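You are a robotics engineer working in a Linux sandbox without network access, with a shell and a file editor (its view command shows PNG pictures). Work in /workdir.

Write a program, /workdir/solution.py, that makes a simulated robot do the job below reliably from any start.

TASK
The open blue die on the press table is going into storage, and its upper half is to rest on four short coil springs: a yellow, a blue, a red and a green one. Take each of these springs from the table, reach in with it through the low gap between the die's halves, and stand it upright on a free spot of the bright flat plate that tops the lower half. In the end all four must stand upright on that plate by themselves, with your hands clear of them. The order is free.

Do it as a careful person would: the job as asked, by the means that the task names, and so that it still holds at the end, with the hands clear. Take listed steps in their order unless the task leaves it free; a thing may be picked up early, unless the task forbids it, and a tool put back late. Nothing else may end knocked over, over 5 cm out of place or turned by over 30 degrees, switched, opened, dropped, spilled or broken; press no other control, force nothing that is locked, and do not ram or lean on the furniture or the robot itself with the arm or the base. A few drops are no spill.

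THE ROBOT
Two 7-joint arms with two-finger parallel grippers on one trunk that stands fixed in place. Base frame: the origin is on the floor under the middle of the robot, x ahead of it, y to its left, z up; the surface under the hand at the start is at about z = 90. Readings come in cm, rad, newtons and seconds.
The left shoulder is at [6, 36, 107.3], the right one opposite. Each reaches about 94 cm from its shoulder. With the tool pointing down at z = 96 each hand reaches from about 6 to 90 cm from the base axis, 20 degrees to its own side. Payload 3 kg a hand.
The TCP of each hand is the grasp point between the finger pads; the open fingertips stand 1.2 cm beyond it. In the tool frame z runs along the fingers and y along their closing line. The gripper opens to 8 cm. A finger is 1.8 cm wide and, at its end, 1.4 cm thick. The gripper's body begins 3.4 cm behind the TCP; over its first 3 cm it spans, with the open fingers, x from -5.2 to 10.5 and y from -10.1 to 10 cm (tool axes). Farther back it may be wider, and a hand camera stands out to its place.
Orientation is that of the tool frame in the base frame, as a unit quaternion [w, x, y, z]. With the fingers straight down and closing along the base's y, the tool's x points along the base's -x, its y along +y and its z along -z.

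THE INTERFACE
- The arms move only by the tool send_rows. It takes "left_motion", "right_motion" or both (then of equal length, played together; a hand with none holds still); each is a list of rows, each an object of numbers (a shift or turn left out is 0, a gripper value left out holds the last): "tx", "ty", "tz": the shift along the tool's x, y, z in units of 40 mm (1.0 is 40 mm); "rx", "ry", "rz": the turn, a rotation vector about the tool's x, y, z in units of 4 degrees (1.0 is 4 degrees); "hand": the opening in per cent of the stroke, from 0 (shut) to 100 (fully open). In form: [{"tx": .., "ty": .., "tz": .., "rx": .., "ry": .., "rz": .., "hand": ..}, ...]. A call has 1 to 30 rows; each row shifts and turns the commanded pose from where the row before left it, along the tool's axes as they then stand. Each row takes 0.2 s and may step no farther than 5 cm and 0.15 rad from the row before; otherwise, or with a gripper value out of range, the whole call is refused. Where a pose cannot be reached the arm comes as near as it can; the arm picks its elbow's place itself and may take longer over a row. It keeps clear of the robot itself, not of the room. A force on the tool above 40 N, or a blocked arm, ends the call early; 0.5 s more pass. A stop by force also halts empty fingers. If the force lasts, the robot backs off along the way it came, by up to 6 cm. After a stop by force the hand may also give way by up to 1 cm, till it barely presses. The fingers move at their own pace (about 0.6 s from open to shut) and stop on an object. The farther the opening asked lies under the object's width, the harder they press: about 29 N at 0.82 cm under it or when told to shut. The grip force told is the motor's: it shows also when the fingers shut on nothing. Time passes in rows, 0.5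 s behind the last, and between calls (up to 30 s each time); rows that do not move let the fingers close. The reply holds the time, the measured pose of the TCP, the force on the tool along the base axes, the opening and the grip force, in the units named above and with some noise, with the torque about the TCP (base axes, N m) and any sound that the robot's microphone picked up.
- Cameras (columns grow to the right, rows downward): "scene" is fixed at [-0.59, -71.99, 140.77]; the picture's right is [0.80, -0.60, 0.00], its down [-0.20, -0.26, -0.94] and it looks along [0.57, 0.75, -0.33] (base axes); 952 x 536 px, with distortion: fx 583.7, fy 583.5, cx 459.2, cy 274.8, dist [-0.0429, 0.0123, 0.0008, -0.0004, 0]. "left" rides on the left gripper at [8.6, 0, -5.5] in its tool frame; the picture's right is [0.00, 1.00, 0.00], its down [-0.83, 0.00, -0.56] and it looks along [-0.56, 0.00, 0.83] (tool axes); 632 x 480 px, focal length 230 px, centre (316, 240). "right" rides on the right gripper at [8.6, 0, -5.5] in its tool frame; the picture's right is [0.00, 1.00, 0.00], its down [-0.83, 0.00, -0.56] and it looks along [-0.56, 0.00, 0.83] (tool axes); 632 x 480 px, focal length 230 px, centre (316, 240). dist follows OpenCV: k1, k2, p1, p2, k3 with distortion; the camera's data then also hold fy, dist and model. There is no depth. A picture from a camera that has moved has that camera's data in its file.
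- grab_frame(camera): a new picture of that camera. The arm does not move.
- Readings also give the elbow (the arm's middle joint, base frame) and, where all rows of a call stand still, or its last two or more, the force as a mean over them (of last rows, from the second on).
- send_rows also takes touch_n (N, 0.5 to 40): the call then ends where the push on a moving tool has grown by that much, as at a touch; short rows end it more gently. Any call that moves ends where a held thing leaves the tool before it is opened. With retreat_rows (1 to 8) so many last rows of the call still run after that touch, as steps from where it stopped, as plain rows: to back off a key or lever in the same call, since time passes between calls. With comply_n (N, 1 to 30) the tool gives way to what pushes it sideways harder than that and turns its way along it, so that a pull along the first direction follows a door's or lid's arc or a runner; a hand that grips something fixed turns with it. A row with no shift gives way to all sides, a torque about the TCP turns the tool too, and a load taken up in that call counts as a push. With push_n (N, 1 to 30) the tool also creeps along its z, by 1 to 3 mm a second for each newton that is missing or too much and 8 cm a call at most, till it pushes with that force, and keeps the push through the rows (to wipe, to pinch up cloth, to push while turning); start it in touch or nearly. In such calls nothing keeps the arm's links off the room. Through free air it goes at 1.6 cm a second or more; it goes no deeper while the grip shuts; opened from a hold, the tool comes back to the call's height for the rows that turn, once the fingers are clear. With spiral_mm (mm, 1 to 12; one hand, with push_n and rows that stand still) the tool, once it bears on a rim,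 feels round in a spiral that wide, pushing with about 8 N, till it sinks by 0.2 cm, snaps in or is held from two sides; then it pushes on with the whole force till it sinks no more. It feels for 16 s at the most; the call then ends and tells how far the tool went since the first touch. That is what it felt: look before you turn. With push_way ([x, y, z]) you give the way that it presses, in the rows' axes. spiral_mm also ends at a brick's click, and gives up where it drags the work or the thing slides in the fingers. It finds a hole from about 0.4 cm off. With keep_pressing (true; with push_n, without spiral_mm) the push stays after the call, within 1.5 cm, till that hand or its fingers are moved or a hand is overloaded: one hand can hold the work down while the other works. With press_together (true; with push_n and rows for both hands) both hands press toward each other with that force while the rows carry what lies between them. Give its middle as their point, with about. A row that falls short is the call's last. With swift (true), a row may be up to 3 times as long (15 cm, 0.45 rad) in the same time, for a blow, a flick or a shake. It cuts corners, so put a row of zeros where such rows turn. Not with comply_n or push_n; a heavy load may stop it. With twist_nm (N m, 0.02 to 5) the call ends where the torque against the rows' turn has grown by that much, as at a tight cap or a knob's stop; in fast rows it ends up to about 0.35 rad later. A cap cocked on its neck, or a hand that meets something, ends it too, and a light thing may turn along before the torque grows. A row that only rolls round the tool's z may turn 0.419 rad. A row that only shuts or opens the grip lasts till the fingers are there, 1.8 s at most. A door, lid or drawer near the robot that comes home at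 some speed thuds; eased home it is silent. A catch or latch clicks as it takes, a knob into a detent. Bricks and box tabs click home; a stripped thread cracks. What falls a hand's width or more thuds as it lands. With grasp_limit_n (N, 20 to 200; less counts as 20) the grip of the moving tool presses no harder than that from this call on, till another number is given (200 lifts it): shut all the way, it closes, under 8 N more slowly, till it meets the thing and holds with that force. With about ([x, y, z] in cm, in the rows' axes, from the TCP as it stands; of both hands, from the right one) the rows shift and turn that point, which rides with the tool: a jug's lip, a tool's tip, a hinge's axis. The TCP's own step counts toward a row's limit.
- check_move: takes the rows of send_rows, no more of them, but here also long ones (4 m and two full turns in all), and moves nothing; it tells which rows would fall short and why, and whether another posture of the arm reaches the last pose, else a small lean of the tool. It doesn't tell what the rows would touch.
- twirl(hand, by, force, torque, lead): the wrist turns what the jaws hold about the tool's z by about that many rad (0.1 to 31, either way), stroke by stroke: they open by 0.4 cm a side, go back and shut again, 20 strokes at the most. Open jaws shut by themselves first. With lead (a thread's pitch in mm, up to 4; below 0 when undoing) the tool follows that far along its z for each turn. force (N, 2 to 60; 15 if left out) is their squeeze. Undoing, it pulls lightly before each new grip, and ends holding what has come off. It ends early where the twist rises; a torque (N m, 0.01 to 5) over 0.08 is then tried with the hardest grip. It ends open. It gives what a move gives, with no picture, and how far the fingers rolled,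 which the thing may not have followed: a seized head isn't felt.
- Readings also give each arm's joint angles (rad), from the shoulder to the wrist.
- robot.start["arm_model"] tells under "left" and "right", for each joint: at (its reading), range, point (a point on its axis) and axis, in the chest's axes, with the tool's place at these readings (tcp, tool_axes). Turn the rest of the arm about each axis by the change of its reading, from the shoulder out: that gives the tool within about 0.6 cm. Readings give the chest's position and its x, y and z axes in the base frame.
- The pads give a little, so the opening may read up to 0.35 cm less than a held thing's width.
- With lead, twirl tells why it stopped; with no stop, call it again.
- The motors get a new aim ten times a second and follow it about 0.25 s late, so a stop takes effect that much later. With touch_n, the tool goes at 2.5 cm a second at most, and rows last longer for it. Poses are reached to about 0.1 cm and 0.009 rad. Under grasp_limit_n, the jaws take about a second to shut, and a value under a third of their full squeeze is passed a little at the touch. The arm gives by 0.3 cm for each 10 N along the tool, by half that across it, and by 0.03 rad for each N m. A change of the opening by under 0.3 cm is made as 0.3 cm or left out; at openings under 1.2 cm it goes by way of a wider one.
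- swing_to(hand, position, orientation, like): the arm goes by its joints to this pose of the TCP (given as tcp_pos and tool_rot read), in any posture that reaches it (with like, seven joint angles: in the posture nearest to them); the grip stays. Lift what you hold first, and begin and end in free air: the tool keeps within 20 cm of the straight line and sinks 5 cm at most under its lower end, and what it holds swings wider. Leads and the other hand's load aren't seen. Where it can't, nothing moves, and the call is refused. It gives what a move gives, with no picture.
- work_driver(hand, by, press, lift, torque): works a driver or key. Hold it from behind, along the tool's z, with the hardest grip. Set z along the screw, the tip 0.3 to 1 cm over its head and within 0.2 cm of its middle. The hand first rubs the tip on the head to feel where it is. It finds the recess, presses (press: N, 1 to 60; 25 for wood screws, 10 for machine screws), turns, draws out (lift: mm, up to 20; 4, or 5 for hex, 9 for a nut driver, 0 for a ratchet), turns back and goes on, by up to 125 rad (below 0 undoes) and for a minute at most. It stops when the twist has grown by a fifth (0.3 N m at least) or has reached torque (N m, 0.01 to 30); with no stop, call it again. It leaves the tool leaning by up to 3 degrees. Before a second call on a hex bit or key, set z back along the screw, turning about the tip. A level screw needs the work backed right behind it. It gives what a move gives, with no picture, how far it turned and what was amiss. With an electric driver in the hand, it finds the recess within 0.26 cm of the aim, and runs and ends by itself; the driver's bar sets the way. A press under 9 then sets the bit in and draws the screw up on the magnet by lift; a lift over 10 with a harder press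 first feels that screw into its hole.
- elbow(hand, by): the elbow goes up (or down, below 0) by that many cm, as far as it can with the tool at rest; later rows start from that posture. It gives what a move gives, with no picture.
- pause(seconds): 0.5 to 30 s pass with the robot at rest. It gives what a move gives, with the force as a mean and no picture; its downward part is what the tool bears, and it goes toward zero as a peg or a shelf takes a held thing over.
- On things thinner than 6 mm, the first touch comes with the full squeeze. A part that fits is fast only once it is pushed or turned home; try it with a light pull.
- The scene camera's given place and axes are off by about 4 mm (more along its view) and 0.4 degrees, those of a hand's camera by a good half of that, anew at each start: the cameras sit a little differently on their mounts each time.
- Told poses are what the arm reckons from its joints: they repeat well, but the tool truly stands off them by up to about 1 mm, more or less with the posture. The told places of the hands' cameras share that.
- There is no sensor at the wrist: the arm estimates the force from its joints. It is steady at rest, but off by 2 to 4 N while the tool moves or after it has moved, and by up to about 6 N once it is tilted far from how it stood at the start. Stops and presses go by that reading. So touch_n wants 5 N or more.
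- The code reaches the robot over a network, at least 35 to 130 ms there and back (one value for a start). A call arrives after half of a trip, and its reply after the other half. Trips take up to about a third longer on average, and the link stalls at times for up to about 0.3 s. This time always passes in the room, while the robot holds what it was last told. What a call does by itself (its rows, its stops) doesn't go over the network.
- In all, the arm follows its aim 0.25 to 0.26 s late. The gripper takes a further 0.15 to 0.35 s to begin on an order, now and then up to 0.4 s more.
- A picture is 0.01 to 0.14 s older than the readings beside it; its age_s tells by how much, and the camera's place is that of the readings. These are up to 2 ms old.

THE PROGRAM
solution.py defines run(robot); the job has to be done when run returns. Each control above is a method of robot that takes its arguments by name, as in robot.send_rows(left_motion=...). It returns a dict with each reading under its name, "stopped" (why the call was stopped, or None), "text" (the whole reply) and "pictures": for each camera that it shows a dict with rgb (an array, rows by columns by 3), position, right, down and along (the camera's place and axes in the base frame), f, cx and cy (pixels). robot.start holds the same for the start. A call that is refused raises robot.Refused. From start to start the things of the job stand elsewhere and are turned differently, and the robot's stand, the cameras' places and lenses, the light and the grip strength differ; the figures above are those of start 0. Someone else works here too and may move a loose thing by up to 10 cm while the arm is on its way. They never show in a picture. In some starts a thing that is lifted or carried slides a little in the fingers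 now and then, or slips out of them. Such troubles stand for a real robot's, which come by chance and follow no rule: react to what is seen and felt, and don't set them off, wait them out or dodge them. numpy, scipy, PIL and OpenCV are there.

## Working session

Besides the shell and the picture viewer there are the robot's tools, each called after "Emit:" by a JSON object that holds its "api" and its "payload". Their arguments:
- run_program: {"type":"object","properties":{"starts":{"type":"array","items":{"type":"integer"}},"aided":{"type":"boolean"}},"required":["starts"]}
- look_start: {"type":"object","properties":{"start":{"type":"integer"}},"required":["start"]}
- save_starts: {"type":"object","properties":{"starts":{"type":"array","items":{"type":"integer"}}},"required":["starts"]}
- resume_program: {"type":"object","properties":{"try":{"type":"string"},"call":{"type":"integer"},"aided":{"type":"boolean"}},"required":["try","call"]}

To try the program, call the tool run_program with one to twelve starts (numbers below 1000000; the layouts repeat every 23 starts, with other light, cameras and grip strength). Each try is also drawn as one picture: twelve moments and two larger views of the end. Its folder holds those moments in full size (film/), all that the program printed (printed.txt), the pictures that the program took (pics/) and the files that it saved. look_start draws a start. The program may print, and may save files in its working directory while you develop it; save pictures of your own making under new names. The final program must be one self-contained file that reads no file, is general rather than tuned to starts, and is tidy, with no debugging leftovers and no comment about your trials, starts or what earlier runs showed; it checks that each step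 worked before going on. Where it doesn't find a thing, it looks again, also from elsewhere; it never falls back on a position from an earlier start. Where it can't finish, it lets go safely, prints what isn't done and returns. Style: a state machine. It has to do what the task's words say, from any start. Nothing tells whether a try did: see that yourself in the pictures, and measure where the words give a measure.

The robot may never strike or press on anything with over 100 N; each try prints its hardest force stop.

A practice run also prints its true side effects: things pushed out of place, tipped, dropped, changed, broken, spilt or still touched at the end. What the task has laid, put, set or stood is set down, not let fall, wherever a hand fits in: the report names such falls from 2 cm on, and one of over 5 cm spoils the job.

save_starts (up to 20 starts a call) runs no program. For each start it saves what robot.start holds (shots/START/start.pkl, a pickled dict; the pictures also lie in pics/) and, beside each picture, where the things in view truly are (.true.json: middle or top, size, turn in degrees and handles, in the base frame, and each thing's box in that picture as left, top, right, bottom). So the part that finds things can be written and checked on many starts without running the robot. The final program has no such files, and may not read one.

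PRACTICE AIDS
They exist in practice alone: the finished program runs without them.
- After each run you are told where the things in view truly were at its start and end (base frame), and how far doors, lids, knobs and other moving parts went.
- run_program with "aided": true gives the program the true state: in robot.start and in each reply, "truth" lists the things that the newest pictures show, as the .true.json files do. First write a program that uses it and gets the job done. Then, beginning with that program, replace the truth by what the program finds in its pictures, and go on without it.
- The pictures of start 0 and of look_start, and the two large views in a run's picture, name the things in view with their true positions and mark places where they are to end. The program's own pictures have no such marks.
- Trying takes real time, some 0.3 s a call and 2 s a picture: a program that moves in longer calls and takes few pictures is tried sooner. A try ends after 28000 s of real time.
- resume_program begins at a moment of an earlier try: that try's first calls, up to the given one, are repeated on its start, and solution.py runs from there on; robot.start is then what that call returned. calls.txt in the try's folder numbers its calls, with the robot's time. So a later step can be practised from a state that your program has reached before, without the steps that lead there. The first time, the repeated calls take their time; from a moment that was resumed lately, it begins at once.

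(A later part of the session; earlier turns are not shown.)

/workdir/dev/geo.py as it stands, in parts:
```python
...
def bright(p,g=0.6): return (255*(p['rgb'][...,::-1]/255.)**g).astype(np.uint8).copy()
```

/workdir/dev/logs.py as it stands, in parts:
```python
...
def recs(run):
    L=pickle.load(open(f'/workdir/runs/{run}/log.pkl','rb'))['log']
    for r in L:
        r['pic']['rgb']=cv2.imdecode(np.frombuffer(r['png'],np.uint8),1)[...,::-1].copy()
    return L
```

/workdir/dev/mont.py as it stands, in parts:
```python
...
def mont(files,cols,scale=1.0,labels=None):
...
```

```bash
cd /workdir; cat dev/p4_job.py; cat dev/shim.py; cat dev/logs.py; cat dev/geo.py; cat dev/mont.py; cat /tmp/t4.py
```

```text
# ---------------------------------------------------------------- the robot

class Trouble(Exception):
    """A step went wrong; the job goes on from a fresh look."""


def rotation_of(quaternion):
    return Rotation.from_quat(np.roll(quaternion, -1)).as_matrix()


def rows_between(start, poses):
    """The rows of send_rows that lead through the poses."""
    rows = []
    for a, b in zip([start] + poses, poses):
        shift = a.rot.T @ (b.pos - a.pos) / 4
        turn = Rotation.from_matrix(a.rot.T @ b.rot).as_rotvec(degrees=True) / 4
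        rows.append(dict(zip(("tx", "ty", "tz", "rx", "ry", "rz"), np.r_[shift, turn].tolist())))
    return rows


class Hand:
    """One arm of the robot with its gripper and camera."""

    def __init__(self, robot, side):
        self.robot, self.side, self.arm = robot, side, Arm(side)
        self.readings = robot.start

    def read(self, name):
        return np.array(self.readings[f"{self.side}_{name}"])

    @property
    def pose(self):
        return Pose(self.read("tcp_pos"), rotation_of(self.read("tool_rot")))

    @property
    def joints(self):
        return self.read("joint angles")

    @property
    def width(self):
        return float(self.read("gripper_width"))

    def send(self, rows, **options):
        self.readings = self.robot.send_rows(**{f"{self.side}_motion": rows}, **options)
        return self.readings["stopped"]

    def slide(self, poses, step=2.0, **options):
        """Moves along straight pieces; tells why it was stopped, if it was."""
        rows = rows_between(self.pose, trace([self.pose] + list(poses), step)[1:])
        for first in range(0, len(rows), 30):
            stopped = self.send(rows[first:first + 30], **options)
            if stopped:
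                return stopped
        return None

    def go(self, *poses, **options):
        """Moves along straight pieces and makes sure of having arrived."""
        stopped = self.slide(poses, **options)
        if stopped or np.linalg.norm(self.pose.pos - poses[-1].pos) > 0.6:
            raise Trouble(f"the {self.side} hand did not arrive ({stopped or 'out of reach'})")

    def swing(self, joints):
        pos, rot = self.arm.tool_poses(joints[None])[0]
        self.readings = self.robot.swing_to(
            hand=self.side, position=pos.tolist(), like=joints.tolist(),
            orientation=np.roll(Rotation.from_matrix(rot).as_quat(), 1).tolist())
        if self.readings["stopped"] or np.linalg.norm(self.pose.pos - pos) > 1:
            raise Trouble(f"the {self.side} arm did not finish its swing")

    def open_to(self, width):
        self.send([{"hand": 100 * width / 8}])

    def look(self):
        picture = self.robot.grab_frame(camera=self.side)["pictures"][self.side]
        return View(picture, self.pose, self.width)


# ---------------------------------------------------------------- the job

def lifted(pose, height):
    return Pose(pose.pos + height * UP, pose.rot)


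class Job:
    """The state machine: each state is a method that returns the next state."""

    def __init__(self, robot):
        self.robot = robot
        self.hands = [Hand(robot, side) for side in ("right", "left")]
        self.hand = None      # the hand at work; the other one is parked
        self.die = None
        self.springs = {}     # colour: where the spring was last seen, while not held
        self.colour = None    # of the spring being worked on
        self.pick = self.place = NO_PLAN
        self.tries = dict.fromkeys(COLOURS, 0)

    # ---- what is known

    def is_placed(self, colour):
        spring = self.springs.get(colour)
        return (spring is not None and is_upright(spring) and abs(spring.centre[2] - PLATE_Z - LENGTH / 2) < 1
                and (np.abs(self.die.to_own(spring.centre)[:2]) < PAD - 1).all())

    def room(self, hand, without=None):
        other = self.hands[hand is self.hands[0]]
        springs = [spring for colour, spring in self.springs.items() if colour != without]
        return Room(hand.arm, self.die, springs, other.arm.balls(PARK_POSTURE[None])[0])

    def plan_placing(self, hand):
        standing = [self.springs[colour] for colour in COLOURS if self.is_placed(colour)]
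        return plan_place(self.room(hand, self.colour), free_spots(self.die, standing))

    def note(self, view, colours=COLOURS):
        """Updates the springs' places from a picture; tells which it shows."""
        seen = {colour: find_spring(view, colour, self.die) for colour in colours}
        seen = {colour: spring for colour, spring in seen.items() if spring is not None}
        self.springs.update(seen)
        return seen

    # ---- moves through free air

    def travel(self, hand, posture, points=OPEN_HAND):
        quality, route = plan_route(self.room(hand), hand.joints, posture, points)
        if quality < 0:
            raise Trouble("no free way for the arm")
        for joints in route:
            if np.abs(joints - hand.joints).max() > 0.03:
                hand.swing(joints)

    def employ(self, hand):
        if self.hand not in (None, hand):
            self.travel(self.hand, PARK_POSTURE)
        self.hand = hand

    # ---- states

    def start(self):
        views = [View(self.robot.start["pictures"][hand.side], hand.pose, hand.width) for hand in self.hands]
        self.die = find_die(views)
        for view in views:
            self.note(view)
        for hand in self.hands:
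            hand.go(hand.arm.tool_poses(PARK_POSTURE[None])[0], step=3)
            hand.open_to(OPENING)
        return self.choose

    def survey(self):
        self.travel(self.hand, FRONT_POSTURE)
        self.hand.open_to(OPENING)
        self.note(self.hand.look())
        return self.choose

    def choose(self):
        wanted = [colour for colour in COLOURS
                  if colour in self.springs and not self.is_placed(colour) and self.tries[colour] < 5]
        if not wanted:
            return self.inspect
        self.colour = None
        options = []
        for hand in self.hands:
            place = self.plan_placing(hand)
            for colour in wanted:
                pick = plan_pick(self.room(hand, colour), self.springs[colour])
                quality = min(pick.quality, place.quality) + 0.1 * pick.quality
                if quality > 0:
                    options.append((quality + 0.1 * (hand is self.hand), hand, colour, pick))
        if not options:
            print("No hand can reach", wanted)
            return self.inspect
        _, hand, self.colour, self.pick = max(options, key=lambda option: option[0])
        self.tries[self.colour] += 1
        self.employ(hand)
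        return self.approach

    def approach(self):
        hand, colour = self.hand, self.colour
        planned = self.springs[colour]
        rot = self.pick.way[0].rot
        self.travel(hand, self.pick.posture)
        for stage in (1, 2, None):
            seen = self.note(hand.look())
            if colour not in seen or np.linalg.norm(seen[colour].centre - planned.centre) > 1:
                print(f"The {colour} spring is not where it was.")
                hand.go(*self.pick.way[(stage or 3) - 2::-1] if stage != 1 else self.pick.way[:1])
                return self.choose if colour in seen else self.survey
            if stage:
                hand.go(pick_way(seen[colour], rot)[stage], step=1.5)
        return self.grip

    def grip(self):
        hand = self.hand
        hand.open_to(0)
        hand.look()
        if not 3.2 < hand.width < 4.1:
            hand.open_to(OPENING)
            hand.go(*self.pick.way[1::-1])
            raise Trouble("missed the spring")
        del self.springs[self.colour]
        return self.lift

    def check(self):
        held = held_spring(self.hand.look(), self.colour)
        if held is None or self.hand.width < 3.2:
            raise Trouble("lost the spring")
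        return held

    def lift(self):
        hand = self.hand
        stopped = hand.slide([lifted(hand.pose, 14.5)])
        self.check()
        return self.carry

    def carry(self):
        self.place = self.plan_placing(self.hand)
        self.travel(self.hand, self.place.posture, FULL_HAND)
        self.check()
        return self.enter

    def enter(self):
        hand, way = self.hand, self.place.way
        hand.slide([way[1]], touch_n=10)
        try:
            self.check()
            hand.slide(way[2:], touch_n=8)
            self.check()
        except Trouble:
            hand.go(*[p for p in way[::-1] if p.pos[0] < hand.pose.pos[0] + 0.3])
            raise
        return self.set_down

    def set_down(self):
        hand, way = self.hand, self.place.way
        hand.slide([lifted(way[-1], -1.6)], step=0.12, touch_n=5)
        hand.look()
        hand.open_to(OPENING)
        hand.go(*way[::-1])
        self.note(hand.look())
        return self.choose

    def inspect(self):
        self.travel(self.hand, FRONT_POSTURE)
        self.note(self.hand.look())
        return None

    def run(self):
        state = self.start
        for _ in range(200):
            try:
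                state = state()
            except (Trouble, self.robot.Refused) as trouble:
                print(f"Trouble: {trouble}")
                state = self.survey
            if state is None:
                break
        print("Not done:", [colour for colour in COLOURS if not self.is_placed(colour)])


def run(robot):
    Job(robot).run()


# ---- development logging
import pickle as _pk
np.set_printoptions(precision=2, suppress=True, linewidth=220)
_LOG = []
_JOB = [None]
_F = [None]


def _p(*a):
    if _F[0] is None:
        _F[0] = open("trace.txt", "w")
    _print(*a, file=_F[0], flush=True)


import builtins as _b
_print = _b.print


def print(*a):
    _p("##", *a)
    _print(*a)


class _Spy:
    def __init__(self, robot):
        self._r = robot
        self.start = robot.start
        self.Refused = robot.Refused
        self.n = 0

    def __getattr__(self, name):
        def call(**kw):
            r = getattr(self._r, name)(**kw)
            self.n += 1
            job = _JOB[0]
            if name == "grab_frame":
                cam = kw["camera"]
                p = r["pictures"][cam]
                p["truth"] = r.get("truth")
                hand = [h for h in job.hands if h.side == cam]
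                hand = hand[0] if hand else job.hands[0]
                rec = dict(n=self.n, state=job._state, colour=job.colour, side=cam, pos=hand.pose.pos, rot=hand.pose.rot, width=hand.width, truth=r.get("truth"),
                           pic={k: v for k, v in p.items() if k not in ("rgb", "truth")}, png=cv2.imencode(".png", p["rgb"][..., ::-1])[1].tobytes())
                _LOG.append(rec)
                s = ""
                for t in r.get("truth") or []:
                    if t["name"] == "short die spring":
                        d = np.array(t["centre"]) - hand.pose.pos
                        s += " | %s t%d" % (np.array(t["centre"]), t["tilt"])
                        if np.linalg.norm(d) < 5:
                            s += " IN%s" % (LEVEL @ (hand.pose.rot.T @ d))
                _p("   %3d look %s%s" % (self.n, cam, s))
            else:
                side = kw.get("hand") or ("left" if "left_motion" in kw else "right")
                R = rotation_of(r[side + "_tool_rot"])
                _p("   %3d %-9s %s t=%.1f %s yaw %.0f pitch %.1f q %s w %.2f F %s %s" % (
                    self.n, name, side[0], r["t"], np.array(r[side + "_tcp_pos"]), np.degrees(np.arctan2(R[1, 2], R[0, 2])), -np.degrees(np.arcsin(R[2, 2])),
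                    np.array(r[side + "_joint angles"]), r[side + "_gripper_width"], np.array(r[side + "_ft_force"]), (r["stopped"] or "").split(";")[0].replace("the force on the tool changed by as much as was asked","TOUCH")),
                    ("LIKE-OFF %.2f" % np.abs(np.array(r[side + "_joint angles"]) - kw["like"]).max()) if name == "swing_to" and np.abs(np.array(r[side + "_joint angles"]) - kw["like"]).max() > 0.15 else "",
                    " ".join(l for l in r["text"].split("\n") if "sound" in l or "heard" in l or "short" in l and "spring" not in l))
            return r
        return call


def run(robot):
    if "TRUTH0" in globals():
        TRUTH0[0] = robot.start.get("truth")
    job = _JOB[0] = Job(_Spy(robot))
    job._state = None
    for name in STATE_NAMES if "STATE_NAMES" in globals() else "start survey choose approach grip lift carry enter set_down inspect".split():
        def wrap(f, name=name):
            def g():
                job._state = name
                if "HELD" in globals():
                    HELD[0] = job.colour if name in ("lift", "carry", "enter", "set_down") else None
                _p("==", name, job.colour)
                return f()
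            return g
        setattr(job, name, wrap(getattr(job, name)))
    try:
        job.run()
    finally:
        _pk.dump(dict(log=_LOG, truth=robot.start.get("truth")), open("log.pkl", "wb"))
import pickle,cv2,numpy as np,glob
def recs(run):
    L=pickle.load(open(f'/workdir/runs/{run}/log.pkl','rb'))['log']
    for r in L:
        r['pic']['rgb']=cv2.imdecode(np.frombuffer(r['png'],np.uint8),1)[...,::-1].copy()
    return L
import pickle,json,cv2,numpy as np
def load(s):
    d=pickle.load(open(f'/workdir/shots/{s}/start.pkl','rb'))
    th={}
    for c in ('scene','left','right'):
        for t in json.load(open(f'/workdir/shots/{s}/pics/000_{c}.true.json'))['things']:
            th[(t['name'],tuple(t.get('centre',t.get('top'))))]=t
    die=[t for t in th.values() if t['name']=='die nest'][0]
    spr=sorted([t['centre'] for t in th.values() if t['name']=='short die spring'],key=lambda c:-c[1])
    return d,np.array(die['top']),np.array(spr)
def proj(p,P):
    P=np.atleast_2d(P)-p['position']
    x=P@p['right'];y=P@p['down'];z=P@p['along']
    x=x/z;y=y/z
    if 'dist' in p:
        k1,k2,p1,p2,k3=p['dist'];r2=x*x+y*y;k=1+k1*r2+k2*r2*r2+k3*r2**3
        x,y=x*k+2*p1*x*y+p2*(r2+2*x*x),y*k+p1*(r2+2*y*y)+2*p2*x*y
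    return np.c_[p['cx']+p['f']*x,p['cy']+p.get('fy',p['f'])*y]
def ray(p,uv):
    K=np.array([[p['f'],0,p['cx']],[0,p.get('fy',p['f']),p['cy']],[0,0,1]])
    n=cv2.undistortPoints(np.array(uv,float).reshape(-1,1,2),K,np.array(p.get('dist',np.zeros(5)),float)).reshape(-1,2)
    return n[:,:1]*p['right']+n[:,1:]*p['down']+p['along']
def onplane(p,uv,ax,val):
    r=ray(p,uv);t=(val-p['position'][ax])/r[:,ax]
    return p['position']+r*t[:,None]
def loadpic(f):
    p=json.load(open(f[:-4]+'.json'))
    for k in ('position','right','down','along','dist'):
        if k in p: p[k]=np.array(p[k],float)
    p['rgb']=cv2.imread(f)[...,::-1].copy()
    return p
def bright(p,g=0.6): return (255*(p['rgb'][...,::-1]/255.)**g).astype(np.uint8).copy()
import cv2,sys,numpy as np
def mont(files,cols,scale=1.0,labels=None):
    ims=[cv2.imread(f) if isinstance(f,str) else f for f in files]
    ims=[cv2.resize(i,None,fx=scale,fy=scale,interpolation=cv2.INTER_AREA if scale<1 else cv2.INTER_CUBIC) for i in ims]
    h=max(i.shape[0] for i in ims);w=max(i.shape[1] for i in ims)
    rows=(len(ims)+cols-1)//cols
    o=np.zeros((rows*h,cols*w,3),np.uint8)
    for k,i in enumerate(ims):
        r,c=divmod(k,cols);o[r*h:r*h+i.shape[0],c*w:c*w+i.shape[1]]=i
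        if labels: cv2.putText(o,str(labels[k]),(c*w+4,r*h+16),0,0.55,(0,255,255),1)
    return o
import sys,time;sys.path.insert(0,'dev')
exec(open('dev/p1_model.py').read()+open('dev/p2_plan.py').read())
import geo
np.set_printoptions(precision=2,suppress=True,linewidth=200)
R,L=Arm('right'),Arm('left')
def yaw(p): return round(np.degrees(np.arctan2(p.rot[1,2],p.rot[0,2])))
def sim(die,spr,verbose=True):
    todo={c:Spring(np.array(p,float),UP) for c,p in zip(COLOURS,spr)};done={}
    cur=None;q=PARK_POSTURE;worst=1;out=[]
    while todo:
        opts=[]
        for a,b in (((L,R),(R,L)) if cur is L else ((R,L),(L,R))):
            if opts and cur and max(o[0] for o in opts)>0.8: break
            ob=b.balls(PARK_POSTURE[None])[0]
            pl=plan_place(Room(a,die,done.values(),ob),free_spots(die,done.values()))
            for c in todo:
                pk=plan_pick(Room(a,die,[s for k,s in todo.items() if k!=c],ob),todo[c])
                opts.append((min(pk.quality,pl.quality)+0.2*(a is cur),a,c,pk,pl,ob))
        _,a,c,pk,pl,ob=max(opts,key=lambda o:o[0])
        if pk.way is None or pl.way is None: out.append('FAIL');worst=-1;break
        if a is not cur: q=PARK_POSTURE
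        g1,r1=plan_route(Room(a,die,[*todo.values(),*done.values()],ob),q,pk.posture,OPEN_HAND)
        del todo[c]
        g2,r2=plan_route(Room(a,die,[*todo.values(),*done.values()],ob),pk.posture,pl.posture,FULL_HAND)
        q=pl.posture;cur=a
        p=pl.way[-1].pos+pl.way[-1].rot@SEATED.centre;p[2]=PLATE_Z+3.2;done[c]=Spring(p,UP)
        worst=min(worst,pk.quality,pl.quality)
        out.append('%s%s pk%.2f(%d) pl%.2f(%d,%d) r%d,%d g%.1f,%.1f'%(a.side[0].upper(),c[0],pk.quality,yaw(pk.way[0]),pl.quality,yaw(pl.way[0]),round(die.to_own(p)[1]),len(r1),len(r2),g1,g2))
    return worst,out
if __name__=='__main__':
  for s in range(int(sys.argv[1]),int(sys.argv[2])):
    d,die,spr=geo.load(s);t=time.time()
    w,o=sim(Die(die[0],die[1],0),spr);print(s,'%.2f'%w,'%.0fs'%(time.time()-t),' | '.join(o),flush=True)
```

```bash
cd /workdir; cat runs/006_start4/trace.txt | cut -c1-260 | head -150; cat runs/006_start4/printed.txt; ls runs/006_start4
```

```text
== start None
     1 send_rows r t=4.4 [ 25.07 -57.82 135.17] yaw 0 pitch 90.0 q [ 0.06 -0.85 -0.42  1.96 -0.34  1.97 -0.36] w 8.00 F [0.3 0.  0. ]   
     2 send_rows r t=6.1 [ 25.07 -57.83 135.17] yaw -72 pitch 89.6 q [ 0.06 -0.85 -0.42  1.96 -0.34  1.96 -0.36] w 6.01 F [ 1.9 -1.1 -0.4]   
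     3 send_rows l t=10.4 [ 24.95  57.78 135.09] yaw -45 pitch 89.8 q [ 0.39 -0.98 -0.51  1.93 -0.47  2.07 -0.15] w 8.00 F [-0.7  2.9  1.5]   
     4 send_rows l t=11.6 [ 24.96  57.8  135.07] yaw -45 pitch 89.8 q [ 0.39 -0.98 -0.51  1.94 -0.47  2.07 -0.15] w 6.01 F [0.2 3.6 1. ]   
== choose None
== approach yellow
     5 swing_to  r t=16.3 [ 28.58   4.41 139.79] yaw -45 pitch 5.7 q [-0.29 -0.37  1.54  1.63 -1.07  2.   -0.77] w 6.01 F [ 0.5 -1.8 -3.1]   
     6 swing_to  r t=19.0 [ 32.61   8.42 107.74] yaw 0 pitch 30.1 q [-0.34  0.79  1.87  2.4  -1.73  1.74 -1.01] w 6.01 F [-0.2 -1.  -1.3]   
     7 look right | [39.   8.4 93.2] t0 | [ 39.  -25.1  93.2] t0 | [39.5 -4.9 93.2] t0 | [ 38.3 -11.1  93.2] t0
     8 send_rows r t=21.4 [32.59  8.43 96.62] yaw 0 pitch 29.8 q [-0.15  0.79  1.55  2.44 -1.85  1.68 -0.81] w 6.01 F [-1.3 -0.7 -0.5]   
     9 look right | [39.   8.4 93.2] t0 | [ 39.  -25.1  93.2] t0 | [39.5 -4.9 93.2] t0 | [ 38.3 -11.1  93.2] t0
    10 send_rows r t=23.2 [38.62  8.36 93.14] yaw -0 pitch 29.9 q [-0.15  0.83  1.4   2.38 -2.    1.58 -0.83] w 6.01 F [-1.7 -0.9 -0.9]   
    11 look right | [39.   8.4 93.2] t0 IN[0.38 0.04 0.06] | [ 39.  -25.1  93.2] t0 | [39.5 -4.9 93.2] t0 | [ 38.3 -11.1  93.2] t0
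== grip yellow
    12 send_rows r t=24.6 [38.59  8.36 93.17] yaw 0 pitch 29.9 q [-0.15  0.83  1.4   2.38 -2.    1.58 -0.83] w 3.59 F [-1.4 -0.5 -0.9]   
    13 look right | [39.1  8.3 93.2] t0 IN[ 0.51 -0.06  0.03] | [ 39.  -25.1  93.2] t0 | [39.5 -4.9 93.2] t0 | [ 38.3 -11.1  93.2] t0
== lift yellow
    14 send_rows r t=26.9 [ 38.69   8.32 107.65] yaw -0 pitch 30.0 q [-0.42  0.77  1.8   2.35 -1.8   1.62 -1.08] w 3.59 F [ 0.8 -1.4 -3.6]   
    15 look right | [ 39.1   8.3 107.7] t0 IN[ 0.41 -0.02  0.05] | [ 39.  -25.1  93.2] t0 | [39.5 -4.9 93.2] t0 | [ 38.3 -11.1  93.2] t0
== carry yellow
    16 swing_to  r t=28.5 [ 47.97   5.22 118.55] yaw -5 pitch 29.9 q [-0.69  0.62  1.94  2.15 -1.66  1.45 -1.32] w 3.59 F [-0.3 -1.3 -2.9]   
    17 look right | [ 48.5   5.2 118.6] t0 IN[0.53 0.03 0.05] | [ 39.  -25.1  93.2] t0 | [39.5 -4.9 93.2] t0 | [ 38.3 -11.1  93.2] t0
== enter yellow
    18 send_rows r t=34.9 [ 62.04   4.   116.88] yaw -5 pitch 29.9 q [-0.52  0.69  1.58  1.9  -1.81  1.27 -1.45] w 3.59 F [-0.9 -1.6 -3.4]   
    19 look right | [ 62.5   4.  116.9] t0 IN[0.46 0.04 0.02] | [ 39.  -25.1  93.2] t0 | [39.5 -4.9 93.2] t0 | [ 38.3 -11.1  93.2] t0
    20 send_rows r t=40.9 [ 73.26   3.03 115.  ] yaw -5 pitch 30.1 q [-0.33  0.85  1.35  1.6  -1.92  1.17 -1.59] w 3.59 F [-1.5  0.  -3.3]   
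    21 look right | [ 73.7   3.  115. ] t0 IN[0.44 0.01 0.  ] | [ 39.  -25.1  93.2] t0 | [39.5 -4.9 93.2] t0 | [ 38.3 -11.1  93.2] t0
== set_down yellow
    22 send_rows r t=43.9 [ 73.22   2.97 114.15] yaw -5 pitch 29.8 q [-0.33  0.86  1.35  1.62 -1.94  1.17 -1.57] w 3.59 F [-0.6  0.4 -2.1] stopped in row 11 (right hand): TOUCH  
    23 look right | [ 73.7   2.9 114.2] t0 IN[ 0.48 -0.03  0.05] | [ 39.  -25.1  93.2] t0 | [39.5 -4.9 93.2] t0 | [ 38.3 -11.1  93.2] t0
    24 send_rows r t=45.3 [ 73.22   2.97 114.15] yaw -5 pitch 29.8 q [-0.33  0.86  1.35  1.62 -1.94  1.17 -1.57] w 6.01 F [-0.9  0.2 -2.1]   
    25 send_rows r t=49.4 [ 47.97   5.21 118.58] yaw -5 pitch 30.3 q [-0.7   0.61  1.94  2.15 -1.64  1.44 -1.33] w 6.01 F [ 0.7  0.5 -2.8]   
    26 look right | [ 73.7   2.9 114.2] t0 | [ 39.  -25.1  93.2] t0 | [39.5 -4.9 93.2] t0 | [ 38.3 -11.1  93.2] t0
== choose yellow
== approach blue
    27 swing_to  r t=52.0 [ 35.4    0.04 107.73] yaw -50 pitch 30.0 q [-0.15  0.52  1.57  2.09 -1.13  2.03 -0.58] w 6.01 F [ 1.3  1.  -2.2]   
    28 look right | [ 73.7   2.9 114.2] t0 | [ 39.  -25.1  93.2] t0 | [39.5 -4.9 93.2] t0 | [ 38.3 -11.1  93.2] t0
    29 send_rows r t=54.3 [35.31 -0.05 96.69] yaw -50 pitch 29.9 q [ 0.06  0.65  1.3   2.15 -1.21  1.94 -0.4 ] w 6.01 F [-0.3 -0.6 -1.6]   
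    30 look right | [ 73.7   2.9 114.2] t0 | [ 39.  -25.1  93.2] t0 | [39.5 -4.9 93.2] t0 | [ 38.3 -11.1  93.2] t0
    31 send_rows r t=56.1 [39.28 -4.62 93.18] yaw -50 pitch 30.0 q [-0.08  0.66  1.27  2.25 -1.31  1.84 -0.4 ] w 6.01 F [-1.7  0.2 -1. ]   
    32 look right | [ 73.7   2.9 114.2] t0 | [ 39.  -25.1  93.2] t0 | [39.5 -4.9 93.2] t0 IN[ 0.36 -0.01  0.02] | [ 38.3 -11.1  93.2] t0
== grip blue
    33 send_rows r t=57.9 [39.28 -4.69 93.17] yaw -50 pitch 30.0 q [-0.08  0.66  1.27  2.25 -1.31  1.84 -0.4 ] w 3.59 F [-0.2  0.3 -2. ]   
    34 look right | [ 73.7   2.9 114.2] t0 | [ 39.  -25.1  93.2] t0 | [39.6 -5.1 93.2] t0 IN[ 0.52 -0.02  0.03] | [ 38.3 -11.1  93.2] t0
== lift blue
    35 send_rows r t=60.3 [ 39.23  -4.68 107.69] yaw -50 pitch 30.0 q [-0.43  0.49  1.71  2.2  -1.18  1.94 -0.64] w 3.59 F [ 0.  -1.3 -6. ]   
    36 look right | [ 73.7   2.9 114.2] t0 | [ 39.  -25.1  93.2] t0 | [ 39.5  -5.1 107.7] t0 IN[ 0.5  -0.06  0.01] | [ 38.3 -11.1  93.2] t0
== carry blue
    37 swing_to  r t=62.5 [ 47.98   1.96 118.5 ] yaw -15 pitch 29.8 q [-0.43  1.11  1.98  2.17 -1.96  2.06 -1.32] w 3.59 F [-2.  -0.2 -5.1]   
    38 look right | [ 73.7   2.9 114.2] t0 | [ 39.  -25.1  93.2] t0 | [ 48.4   1.8 118.5] t0 IN[ 0.45 -0.05 -0.  ] | [ 38.3 -11.1  93.2] t0
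== enter blue
    39 send_rows r t=69.1 [ 62.03  -1.8  116.95] yaw -15 pitch 30.1 q [-0.54  1.18  1.85  2.01 -2.14  1.81 -1.5 ] w 3.59 F [-2.  -1.9 -3.4]   
    40 look right | [ 73.7   2.9 114.2] t0 | [ 39.  -25.1  93.2] t0 | [ 62.5  -1.9 117. ] t0 IN[0.48 0.03 0.05] | [ 38.3 -11.1  93.2] t0
    41 send_rows r t=73.5 [ 69.74  -3.86 114.98] yaw -15 pitch 29.9 q [-0.53  1.22  1.75  1.86 -2.23  1.66 -1.6 ] w 3.59 F [-1.7 -0.6 -3.5]   
    42 look right | [ 73.7   2.9 114.2] t0 | [ 39.  -25.1  93.2] t0 | [ 70.2  -4.  115. ] t0 IN[ 0.48 -0.02  0.02] | [ 38.3 -11.1  93.2] t0
== set_down blue
    43 send_rows r t=76.2 [ 69.75  -3.91 114.16] yaw -15 pitch 29.9 q [-0.53  1.22  1.74  1.87 -2.24  1.65 -1.58] w 3.59 F [-1.  -0.7 -1. ] stopped in row 10 (right hand): TOUCH  
    44 look right | [ 73.7   2.9 114.2] t0 | [ 39.  -25.1  93.2] t0 | [ 70.2  -4.  114.2] t0 IN[0.46 0.03 0.04] | [ 38.3 -11.1  93.2] t0
    45 send_rows r t=77.5 [ 69.75  -3.9  114.16] yaw -15 pitch 30.0 q [-0.53  1.22  1.74  1.87 -2.24  1.65 -1.58] w 6.01 F [-0.8 -0.7 -1. ]   
    46 send_rows r t=81.1 [ 48.05   1.93 118.57] yaw -15 pitch 30.0 q [-0.44  1.1   1.98  2.17 -1.95  2.04 -1.31] w 6.01 F [ 0.6 -0.3 -1. ]   
    47 look right | [ 73.7   2.9 114.2] t0 | [ 39.  -25.1  93.2] t0 | [ 70.2  -4.  114.2] t0 | [ 38.3 -11.1  93.2] t0
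== choose blue
    48 swing_to  r t=84.9 [ 28.55   4.41 139.8 ] yaw -44 pitch 5.8 q [-0.28 -0.36  1.54  1.64 -1.07  2.   -0.76] w 6.01 F [ 0.4 -1.1 -2.2]   
    49 swing_to  r t=88.9 [ 24.99 -57.83 135.19] yaw -108 pitch 89.6 q [ 0.15 -0.88 -0.45  1.95 -0.38  1.99 -0.31] w 6.01 F [2.1 0.7 0.2]   
== approach red
    50 swing_to  l t=93.1 [ 28.54  -4.39 139.78] yaw 45 pitch 5.8 q [-0.29 -0.37  1.53  1.64 -1.07  2.   -0.76] w 6.01 F [1.4 4.2 3.3]   
    51 swing_to  l t=95.7 [ 31.89 -11.1  107.69] yaw 0 pitch 30.0 q [-0.23  0.75  1.79  2.31 -1.71  1.73 -1.  ] w 6.01 F [4.  2.9 3.7]   
    52 look left | [ 73.7   2.9 114.2] t0 | [ 39.  -25.1  93.2] t0 | [ 70.2  -4.  114.2] t0 | [ 38.3 -11.1  93.2] t0
    53 send_rows l t=98.0 [ 31.9  -11.16  96.7 ] yaw -0 pitch 29.9 q [-0.03  0.78  1.49  2.35 -1.83  1.68 -0.81] w 6.01 F [0.4 2.5 4.3]   
    54 look left | [ 73.7   2.9 114.2] t0 | [ 39.  -25.1  93.2] t0 | [ 70.2  -4.  114.2] t0 | [ 38.3 -11.1  93.2] t0
    55 send_rows l t=99.8 [ 37.95 -11.11  93.24] yaw -0 pitch 29.9 q [-0.05  0.84  1.36  2.3  -1.97  1.59 -0.83] w 6.01 F [1.2 2.2 1.5]   
    56 look left | [ 73.7   2.9 114.2] t0 | [ 39.  -25.1  93.2] t0 | [ 70.2  -4.  114.2] t0 | [ 38.3 -11.1  93.2] t0 IN[ 0.35  0.01 -0.04]
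== grip red
    57 send_rows l t=101.4 [ 37.95 -11.11  93.16] yaw 0 pitch 30.0 q [-0.04  0.83  1.35  2.3  -1.97  1.59 -0.84] w 3.86 F [0.5 2.7 2.3]   
    58 look left | [ 73.7   2.9 114.2] t0 | [ 39.  -25.1  93.2] t0 | [ 70.2  -4.  114.2] t0 | [ 38.3 -11.1  93.2] t0 IN[0.35 0.01 0.04]
== lift red
    59 send_rows l t=103.8 [ 37.99 -11.07 107.69] yaw 0 pitch 30.0 q [-0.3   0.74  1.73  2.27 -1.78  1.62 -1.07] w 3.86 F [ 0.6  3.  -1. ]   
    60 look left | [ 73.7   2.9 114.2] t0 | [ 39.  -25.1  93.2] t0 | [ 70.2  -4.  114.2] t0 | [ 38.3 -11.1 107.8] t0 IN[ 0.31 -0.03  0.11]
== carry red
    61 swing_to  l t=105.5 [ 48.03   4.06 118.51] yaw 15 pitch 30.0 q [-0.63  1.17  2.08  2.33 -1.95  2.04 -1.35] w 3.86 F [0.9 2.9 1.4]   
    62 look left | [ 73.7   2.9 114.2] t0 | [ 39.  -25.1  93.2] t0 | [ 70.2  -4.  114.2] t0 | [ 48.4   4.2 118.5] t0 IN[ 0.39  0.04 -0.01]
== enter red
    63 send_rows l t=112.1 [ 61.98   7.85 116.99] yaw 15 pitch 30.0 q [-0.72  1.23  1.92  2.15 -2.15  1.78 -1.55] w 3.86 F [1.2 3.1 2.8]   
    64 look left | [ 73.7   2.9 114.2] t0 | [ 39.  -25.1  93.2] t0 | [ 70.2  -4.  114.2] t0 | [ 62.3   8.  117. ] t0 IN[0.35 0.06 0.01]
    65 send_rows l t=116.6 [ 69.75   9.88 114.96] yaw 15 pitch 30.0 q [-0.7   1.26  1.81  1.99 -2.24  1.64 -1.63] w 3.86 F [2.1 3.6 2.3]   
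    66 look left | [ 73.7   2.9 114.2] t0 | [ 39.  -25.1  93.2] t0 | [ 70.2  -4.  114.2] t0 | [ 70.1  10.  115. ] t0 IN[0.37 0.03 0.04]
== set_down red
    67 send_rows l t=119.5 [ 69.75   9.87 114.18] yaw 15 pitch 30.0 q [-0.7   1.26  1.79  2.   -2.25  1.64 -1.61] w 3.86 F [2.  4.8 3.8] stopped in row 11 (left hand): TOUCH  
    68 look left | [ 73.7   2.9 114.2] t0 | [ 39.  -25.1  93.2] t0 | [ 70.2  -4.  114.2] t0 | [ 70.1  10.  114.2] t0 IN[0.37 0.03 0.02]
    69 send_rows l t=120.7 [ 69.75   9.88 114.18] yaw 15 pitch 30.0 q [-0.7   1.26  1.79  2.   -2.25  1.64 -1.61] w 5.97 F [1.6 4.6 3.9]   
    70 send_rows l t=124.4 [ 47.99   4.09 118.57] yaw 15 pitch 29.8 q [-0.65  1.15  2.08  2.33 -1.93  2.02 -1.35] w 5.97 F [2.6 5.2 3.3]   
    71 look left | [ 73.7   2.9 114.2] t0 | [ 39.  -25.1  93.2] t0 | [ 70.2  -4.  114.2] t0 | [ 70.   10.1 114.2] t0
== choose red
== approach green
    72 swing_to  l t=126.6 [ 32.98 -22.91 107.67] yaw -20 pitch 29.9 q [-0.    0.88  1.59  2.1  -1.99  1.49 -1.25] w 5.97 F [2.2 4.2 3.4]   
    73 look left | [ 73.7   2.9 114.2] t0 | [ 39.  -25.1  93.2] t0 | [ 70.2  -4.  114.2] t0 | [ 70.   10.1 114.2] t0
    74 send_rows l t=128.9 [ 32.86 -22.89  96.73] yaw -20 pitch 29.9 q [ 0.11  0.95  1.37  2.14 -2.14  1.46 -1.1 ] w 5.97 F [1.1 4.  2.3]   
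    75 look left | [ 73.7   2.9 114.2] t0 | [ 39.  -25.1  93.2] t0 | [ 70.2  -4.  114.2] t0 | [ 70.   10.1 114.2] t0
    76 send_rows l t=130.7 [ 38.67 -24.96  93.21] yaw -20 pitch 30.3 q [ 0.15  1.04  1.26  2.   -2.24  1.37 -1.14] w 5.97 F [-0.2  4.   0.8]   
    77 look left | [ 73.7   2.9 114.2] t0 | [ 39.  -25.1  93.2] t0 IN[ 0.36 -0.02 -0.01] | [ 70.2  -4.  114.2] t0 | [ 70.   10.1 114.2] t0
== grip green
    78 send_rows l t=132.6 [ 38.73 -24.94  93.13] yaw -20 pitch 30.3 q [ 0.15  1.04  1.26  2.   -2.24  1.38 -1.14] w 3.59 F [0.1 3.2 1.3]   
    79 look left | [ 73.7   2.9 114.2] t0 | [ 39.3 -25.1  93.2] t0 IN[0.59 0.04 0.07] | [ 70.2  -4.  114.2] t0 | [ 70.   10.1 114.2] t0
== lift green
    80 send_rows l t=135.0 [ 38.77 -24.86 107.72] yaw -20 pitch 30.5 q [ 0.02  0.9   1.51  1.97 -2.03  1.39 -1.33] w 3.59 F [ 2.1  2.6 -0.3]   
    81 look left | [ 73.7   2.9 114.2] t0 | [ 39.4 -25.  107.8] t0 IN[0.64 0.08 0.09] | [ 70.2  -4.  114.2] t0 | [ 70.   10.1 114.2] t0
== carry green
    82 swing_to  l t=137.9 [ 47.95   2.98 118.58] yaw -0 pitch 29.9 q [-0.91  1.    2.12  2.4  -1.85  1.55 -1.46] w 0.00 F [1.5 2.3 2.3] stopped (left hand): the held thing left the tool  heard: thud, thud, thud
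## Trouble: the left arm did not finish its swing
== survey green
    83 swing_to  l t=139.3 [ 35.09  -3.89 121.85] yaw 0 pitch 30.4 q [-0.67  0.82  2.25  2.33 -1.6   1.76 -1.29] w 0.00 F [1.7 2.2 1.6]   
    84 send_rows l t=140.7 [ 35.09  -3.93 121.88] yaw -0 pitch 30.1 q [-0.67  0.82  2.26  2.33 -1.61  1.76 -1.3 ] w 5.97 F [2.1 1.  3.4]   
    85 look left | [ 73.7   2.9 114.2] t0 | [-0.6 -1.1 75.8] t90 | [ 70.2  -4.  114.2] t0 | [ 70.   10.1 114.2] t0
== choose green
== approach green
    86 swing_to  l t=143.0 [ 1.93 -3.51 93.21] yaw 137 pitch 60.0 q [-0.03  1.29  1.61  2.4  -0.81  1.4  -1.63] w 5.97 F [3.7 1.6 2.6]   
    87 look left | [ 73.7   2.9 114.2] t0 | [-0.6 -1.1 75.8] t90 | [ 70.2  -4.  114.2] t0 | [ 70.   10.1 114.2] t0
    88 send_rows l t=145.3 [ 1.96 -3.51 82.15] yaw 137 pitch 59.8 q [ 0.05  1.33  1.34  2.4  -1.01  1.23 -1.66] w 5.97 F [2.2 2.  3.3]   
    89 look left | [ 73.7   2.9 114.2] t0 | [-0.6 -1.1 75.8] t90 | [ 70.2  -4.  114.2] t0 | [ 70.   10.1 114.2] t0
    90 send_rows l t=147.1 [-0.62 -1.16 76.22] yaw 138 pitch 60.2 q [ 0.1   1.37  1.18  2.43 -1.16  1.11 -1.6 ] w 5.97 F [1.7 4.  2.4]   
    91 look left | [ 73.7   2.9 114.2] t0 | [-0.6 -1.1 75.8] t90 IN[ 0.42  0.06 -0.03] | [ 70.2  -4.  114.2] t0 | [ 70.   10.1 114.2] t0
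== grip green
    92 send_rows l t=149.0 [-0.61 -1.14 76.21] yaw 138 pitch 60.3 q [ 0.1   1.37  1.18  2.44 -1.16  1.11 -1.6 ] w 3.59 F [1.3 4.1 2.6]   
    93 look left | [ 73.7   2.9 114.2] t0 | [-0.6 -1.1 75.8] t90 IN[ 0.41  0.04 -0.02] | [ 70.2  -4.  114.2] t0 | [ 70.   10.1 114.2] t0
== lift green
    94 send_rows l t=151.3 [-0.65 -1.13 90.72] yaw 138 pitch 60.3 q [-0.04  1.29  1.57  2.5  -0.87  1.31 -1.57] w 3.59 F [ 0.8  1.3 -0.2]   
    95 look left | [ 73.7   2.9 114.2] t0 | [-0.6 -1.1 90.3] t90 IN[0.42 0.06 0.01] | [ 70.2  -4.  114.2] t0 | [ 70.   10.1 114.2] t0
== carry green
    96 swing_to  l t=153.9 [ 48.06   3.01 118.53] yaw 0 pitch 30.2 q [-0.91  0.99  2.12  2.4  -1.84  1.55 -1.46] w 3.59 F [0.6 3.2 2. ]   
    97 look left | [ 73.7   2.9 114.2] t0 | [ 48.5   3.1 118.5] t180 IN[ 0.44  0.09 -0.03] | [ 70.2  -4.  114.2] t0 | [ 70.   10.1 114.2] t0
== enter green
    98 send_rows l t=160.3 [ 61.92   3.02 117.04] yaw -0 pitch 29.9 q [-0.79  0.99  1.83  2.11 -2.01  1.34 -1.58] w 3.59 F [0.3 3.2 1.8]   
    99 look left | [ 73.7   2.9 114.2] t0 | [ 62.4   3.1 117. ] t180 IN[ 0.48  0.08 -0.04] | [ 70.2  -4.  114.2] t0 | [ 70.   10.1 114.2] t0
   100 send_rows l t=163.7 [ 67.26   3.   115.04] yaw 0 pitch 29.9 q [-0.7   1.03  1.71  1.98 -2.08  1.27 -1.62] w 3.59 F [0.9 2.1 1.9]   
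   101 look left | [ 73.7   2.9 114.2] t0 | [ 67.7   3.1 115. ] t180 IN[ 0.44  0.1  -0.04] | [ 70.2  -4.  114.2] t0 | [ 70.   10.1 114.2] t0
== set_down green
   102 send_rows l t=166.6 [ 67.32   3.   114.23] yaw -0 pitch 29.8 q [-0.7   1.04  1.7   1.99 -2.1   1.27 -1.61] w 3.59 F [1.  3.3 2.6] stopped in row 11 (left hand): TOUCH  
   103 look left | [ 73.7   2.9 114.2] t0 | [ 67.7   3.1 114.2] t180 IN[ 0.38  0.1  -0.03] | [ 70.2  -4.  114.2] t0 | [ 70.   10.1 114.2] t0
   104 send_rows l t=167.9 [ 67.32   3.   114.23] yaw -0 pitch 29.8 q [-0.7   1.04  1.7   1.99 -2.1   1.27 -1.61] w 6.01 F [0.9 3.3 2.6]   
   105 send_rows l t=171.4 [ 47.99   2.91 118.51] yaw 0 pitch 30.3 q [-0.92  0.98  2.12  2.4  -1.83  1.55 -1.45] w 6.01 F [3.4 2.3 2.3]   
   106 look left | [ 73.7   2.9 114.2] t0 | [ 67.7   3.1 114.2] t180 | [ 70.2  -4.  114.2] t0 | [ 70.   10.1 114.2] t0
== choose green
== inspect green
   107 swing_to  l t=172.7 [ 35.05  -3.95 121.85] yaw 0 pitch 30.2 q [-0.67  0.82  2.25  2.33 -1.61  1.76 -1.29] w 6.01 F [0.5 2.2 3.7]   
   108 look left | [ 73.7   2.9 114.2] t0 | [ 67.7   3.1 114.2] t180 | [ 70.2  -4.  114.2] t0 | [ 70.   10.1 114.2] t0
## Not done: []
Trouble: the left arm did not finish its swing
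Not done: []
calls.txt
film
film.png
log.pkl
pics
printed.txt
solution.py
trace.txt
```

```bash
cd /workdir; cat > /tmp/v1.py <<'E'
import sys;sys.path.insert(0,'dev')
import logs,cv2,numpy as np,mont,geo
L={r['n']:r for r in logs.recs('006_start4')}
ims=[]
for n in (75,77,81,97,101,103):
    im=geo.bright(L[n]['pic'],0.7)
    ims.append(im[190:430,200:440] if n!=75 else im[160:400,200:440])
cv2.imwrite('dev/a.png',mont.mont(ims,3,2.4,labels=[75,77,81,97,101,103]))
E
python3 /tmp/v1.py
```

```text
(no output)
```

View /workdir/dev/a.png

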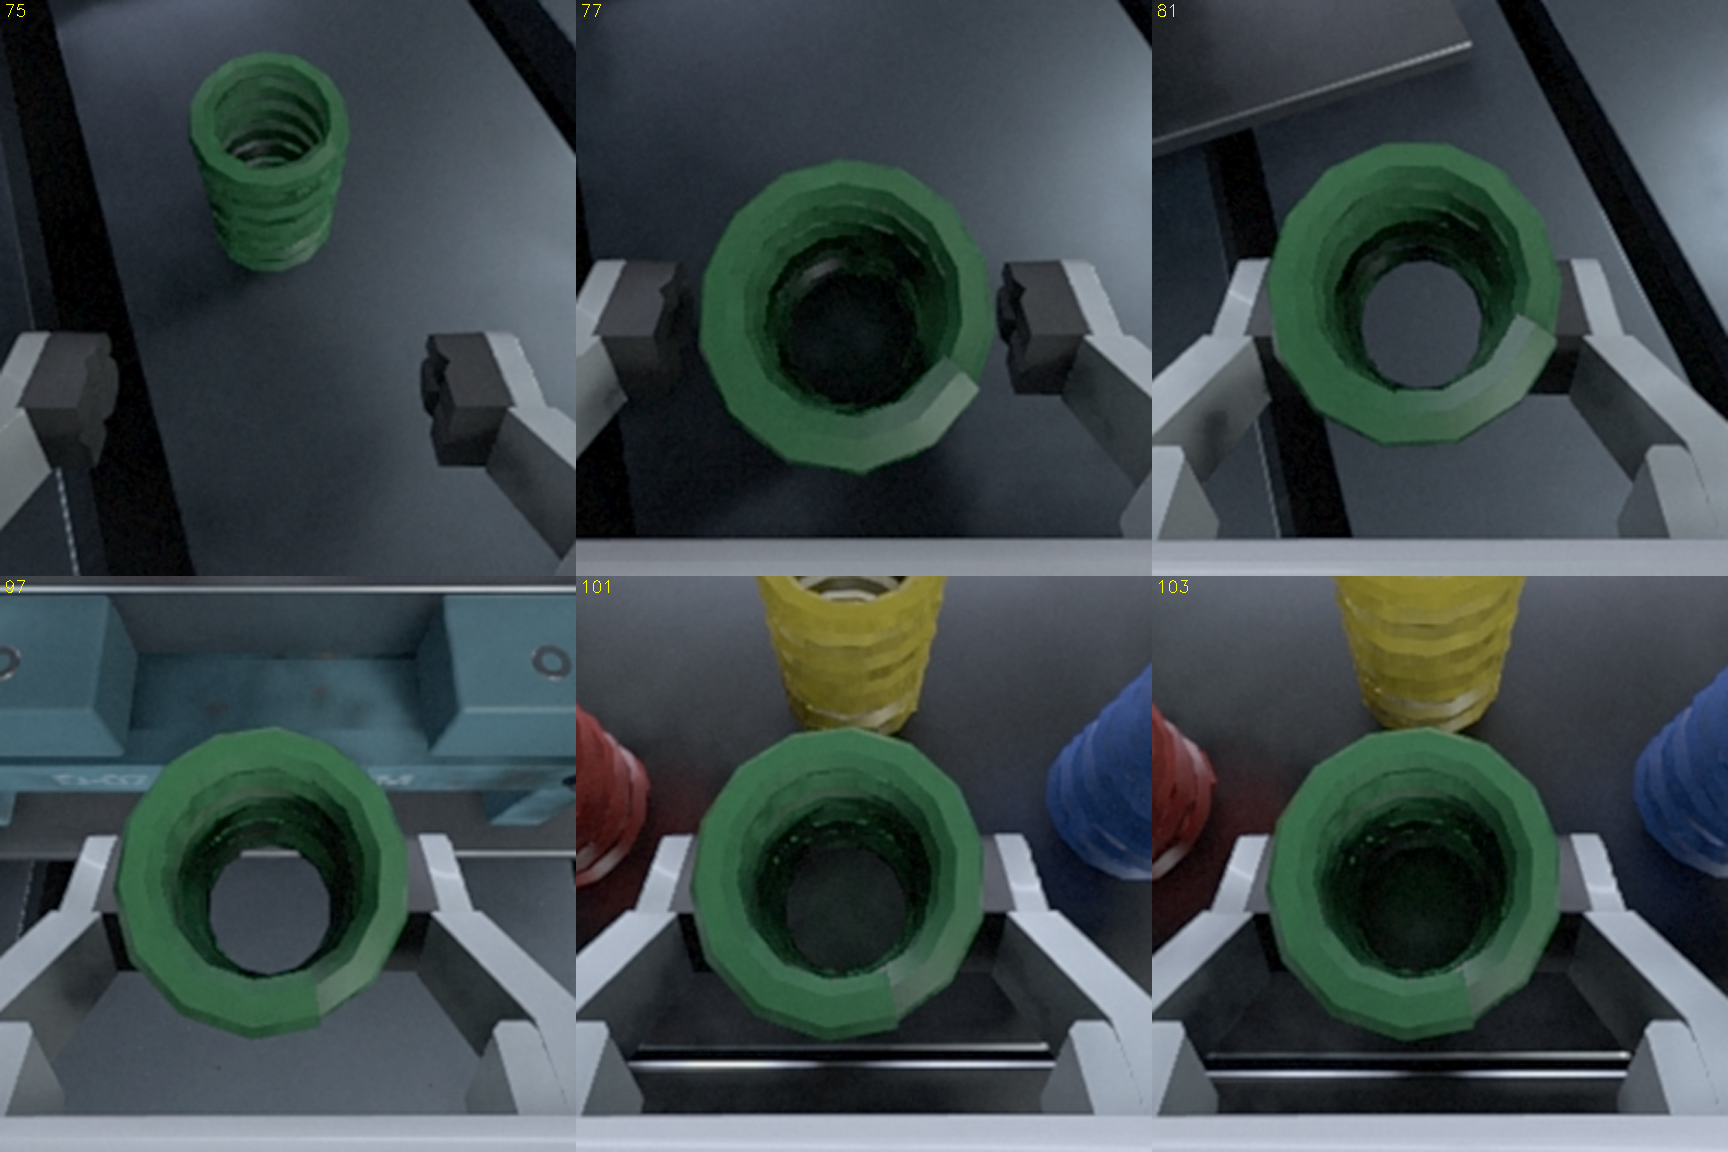

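```bash
cd /workdir; cat > /tmp/v2.py <<'E'
import sys;sys.path.insert(0,'dev')
import logs,cv2,numpy as np,mont,geo,glob,os
ims=[];lab=[]
for run in ['006_start5','006_start6','006_start7','006_start9','006_start10','006_start11']:
    L=logs.recs(run)
    for r in L:
        if r['state']=='carry':
            ims.append(geo.bright(r['pic'],0.7)[245:405,236:396]);lab.append('%s %d'%(run[9:],r['n']))
cv2.imwrite('dev/a.png',mont.mont(ims[:24],6,1.9,labels=lab))
E
python3 /tmp/v2.py; grep -l "t180\|t17[0-9]" runs/*/trace.txt
```

```text
runs/006_start2/trace.txt
runs/006_start4/trace.txt
```

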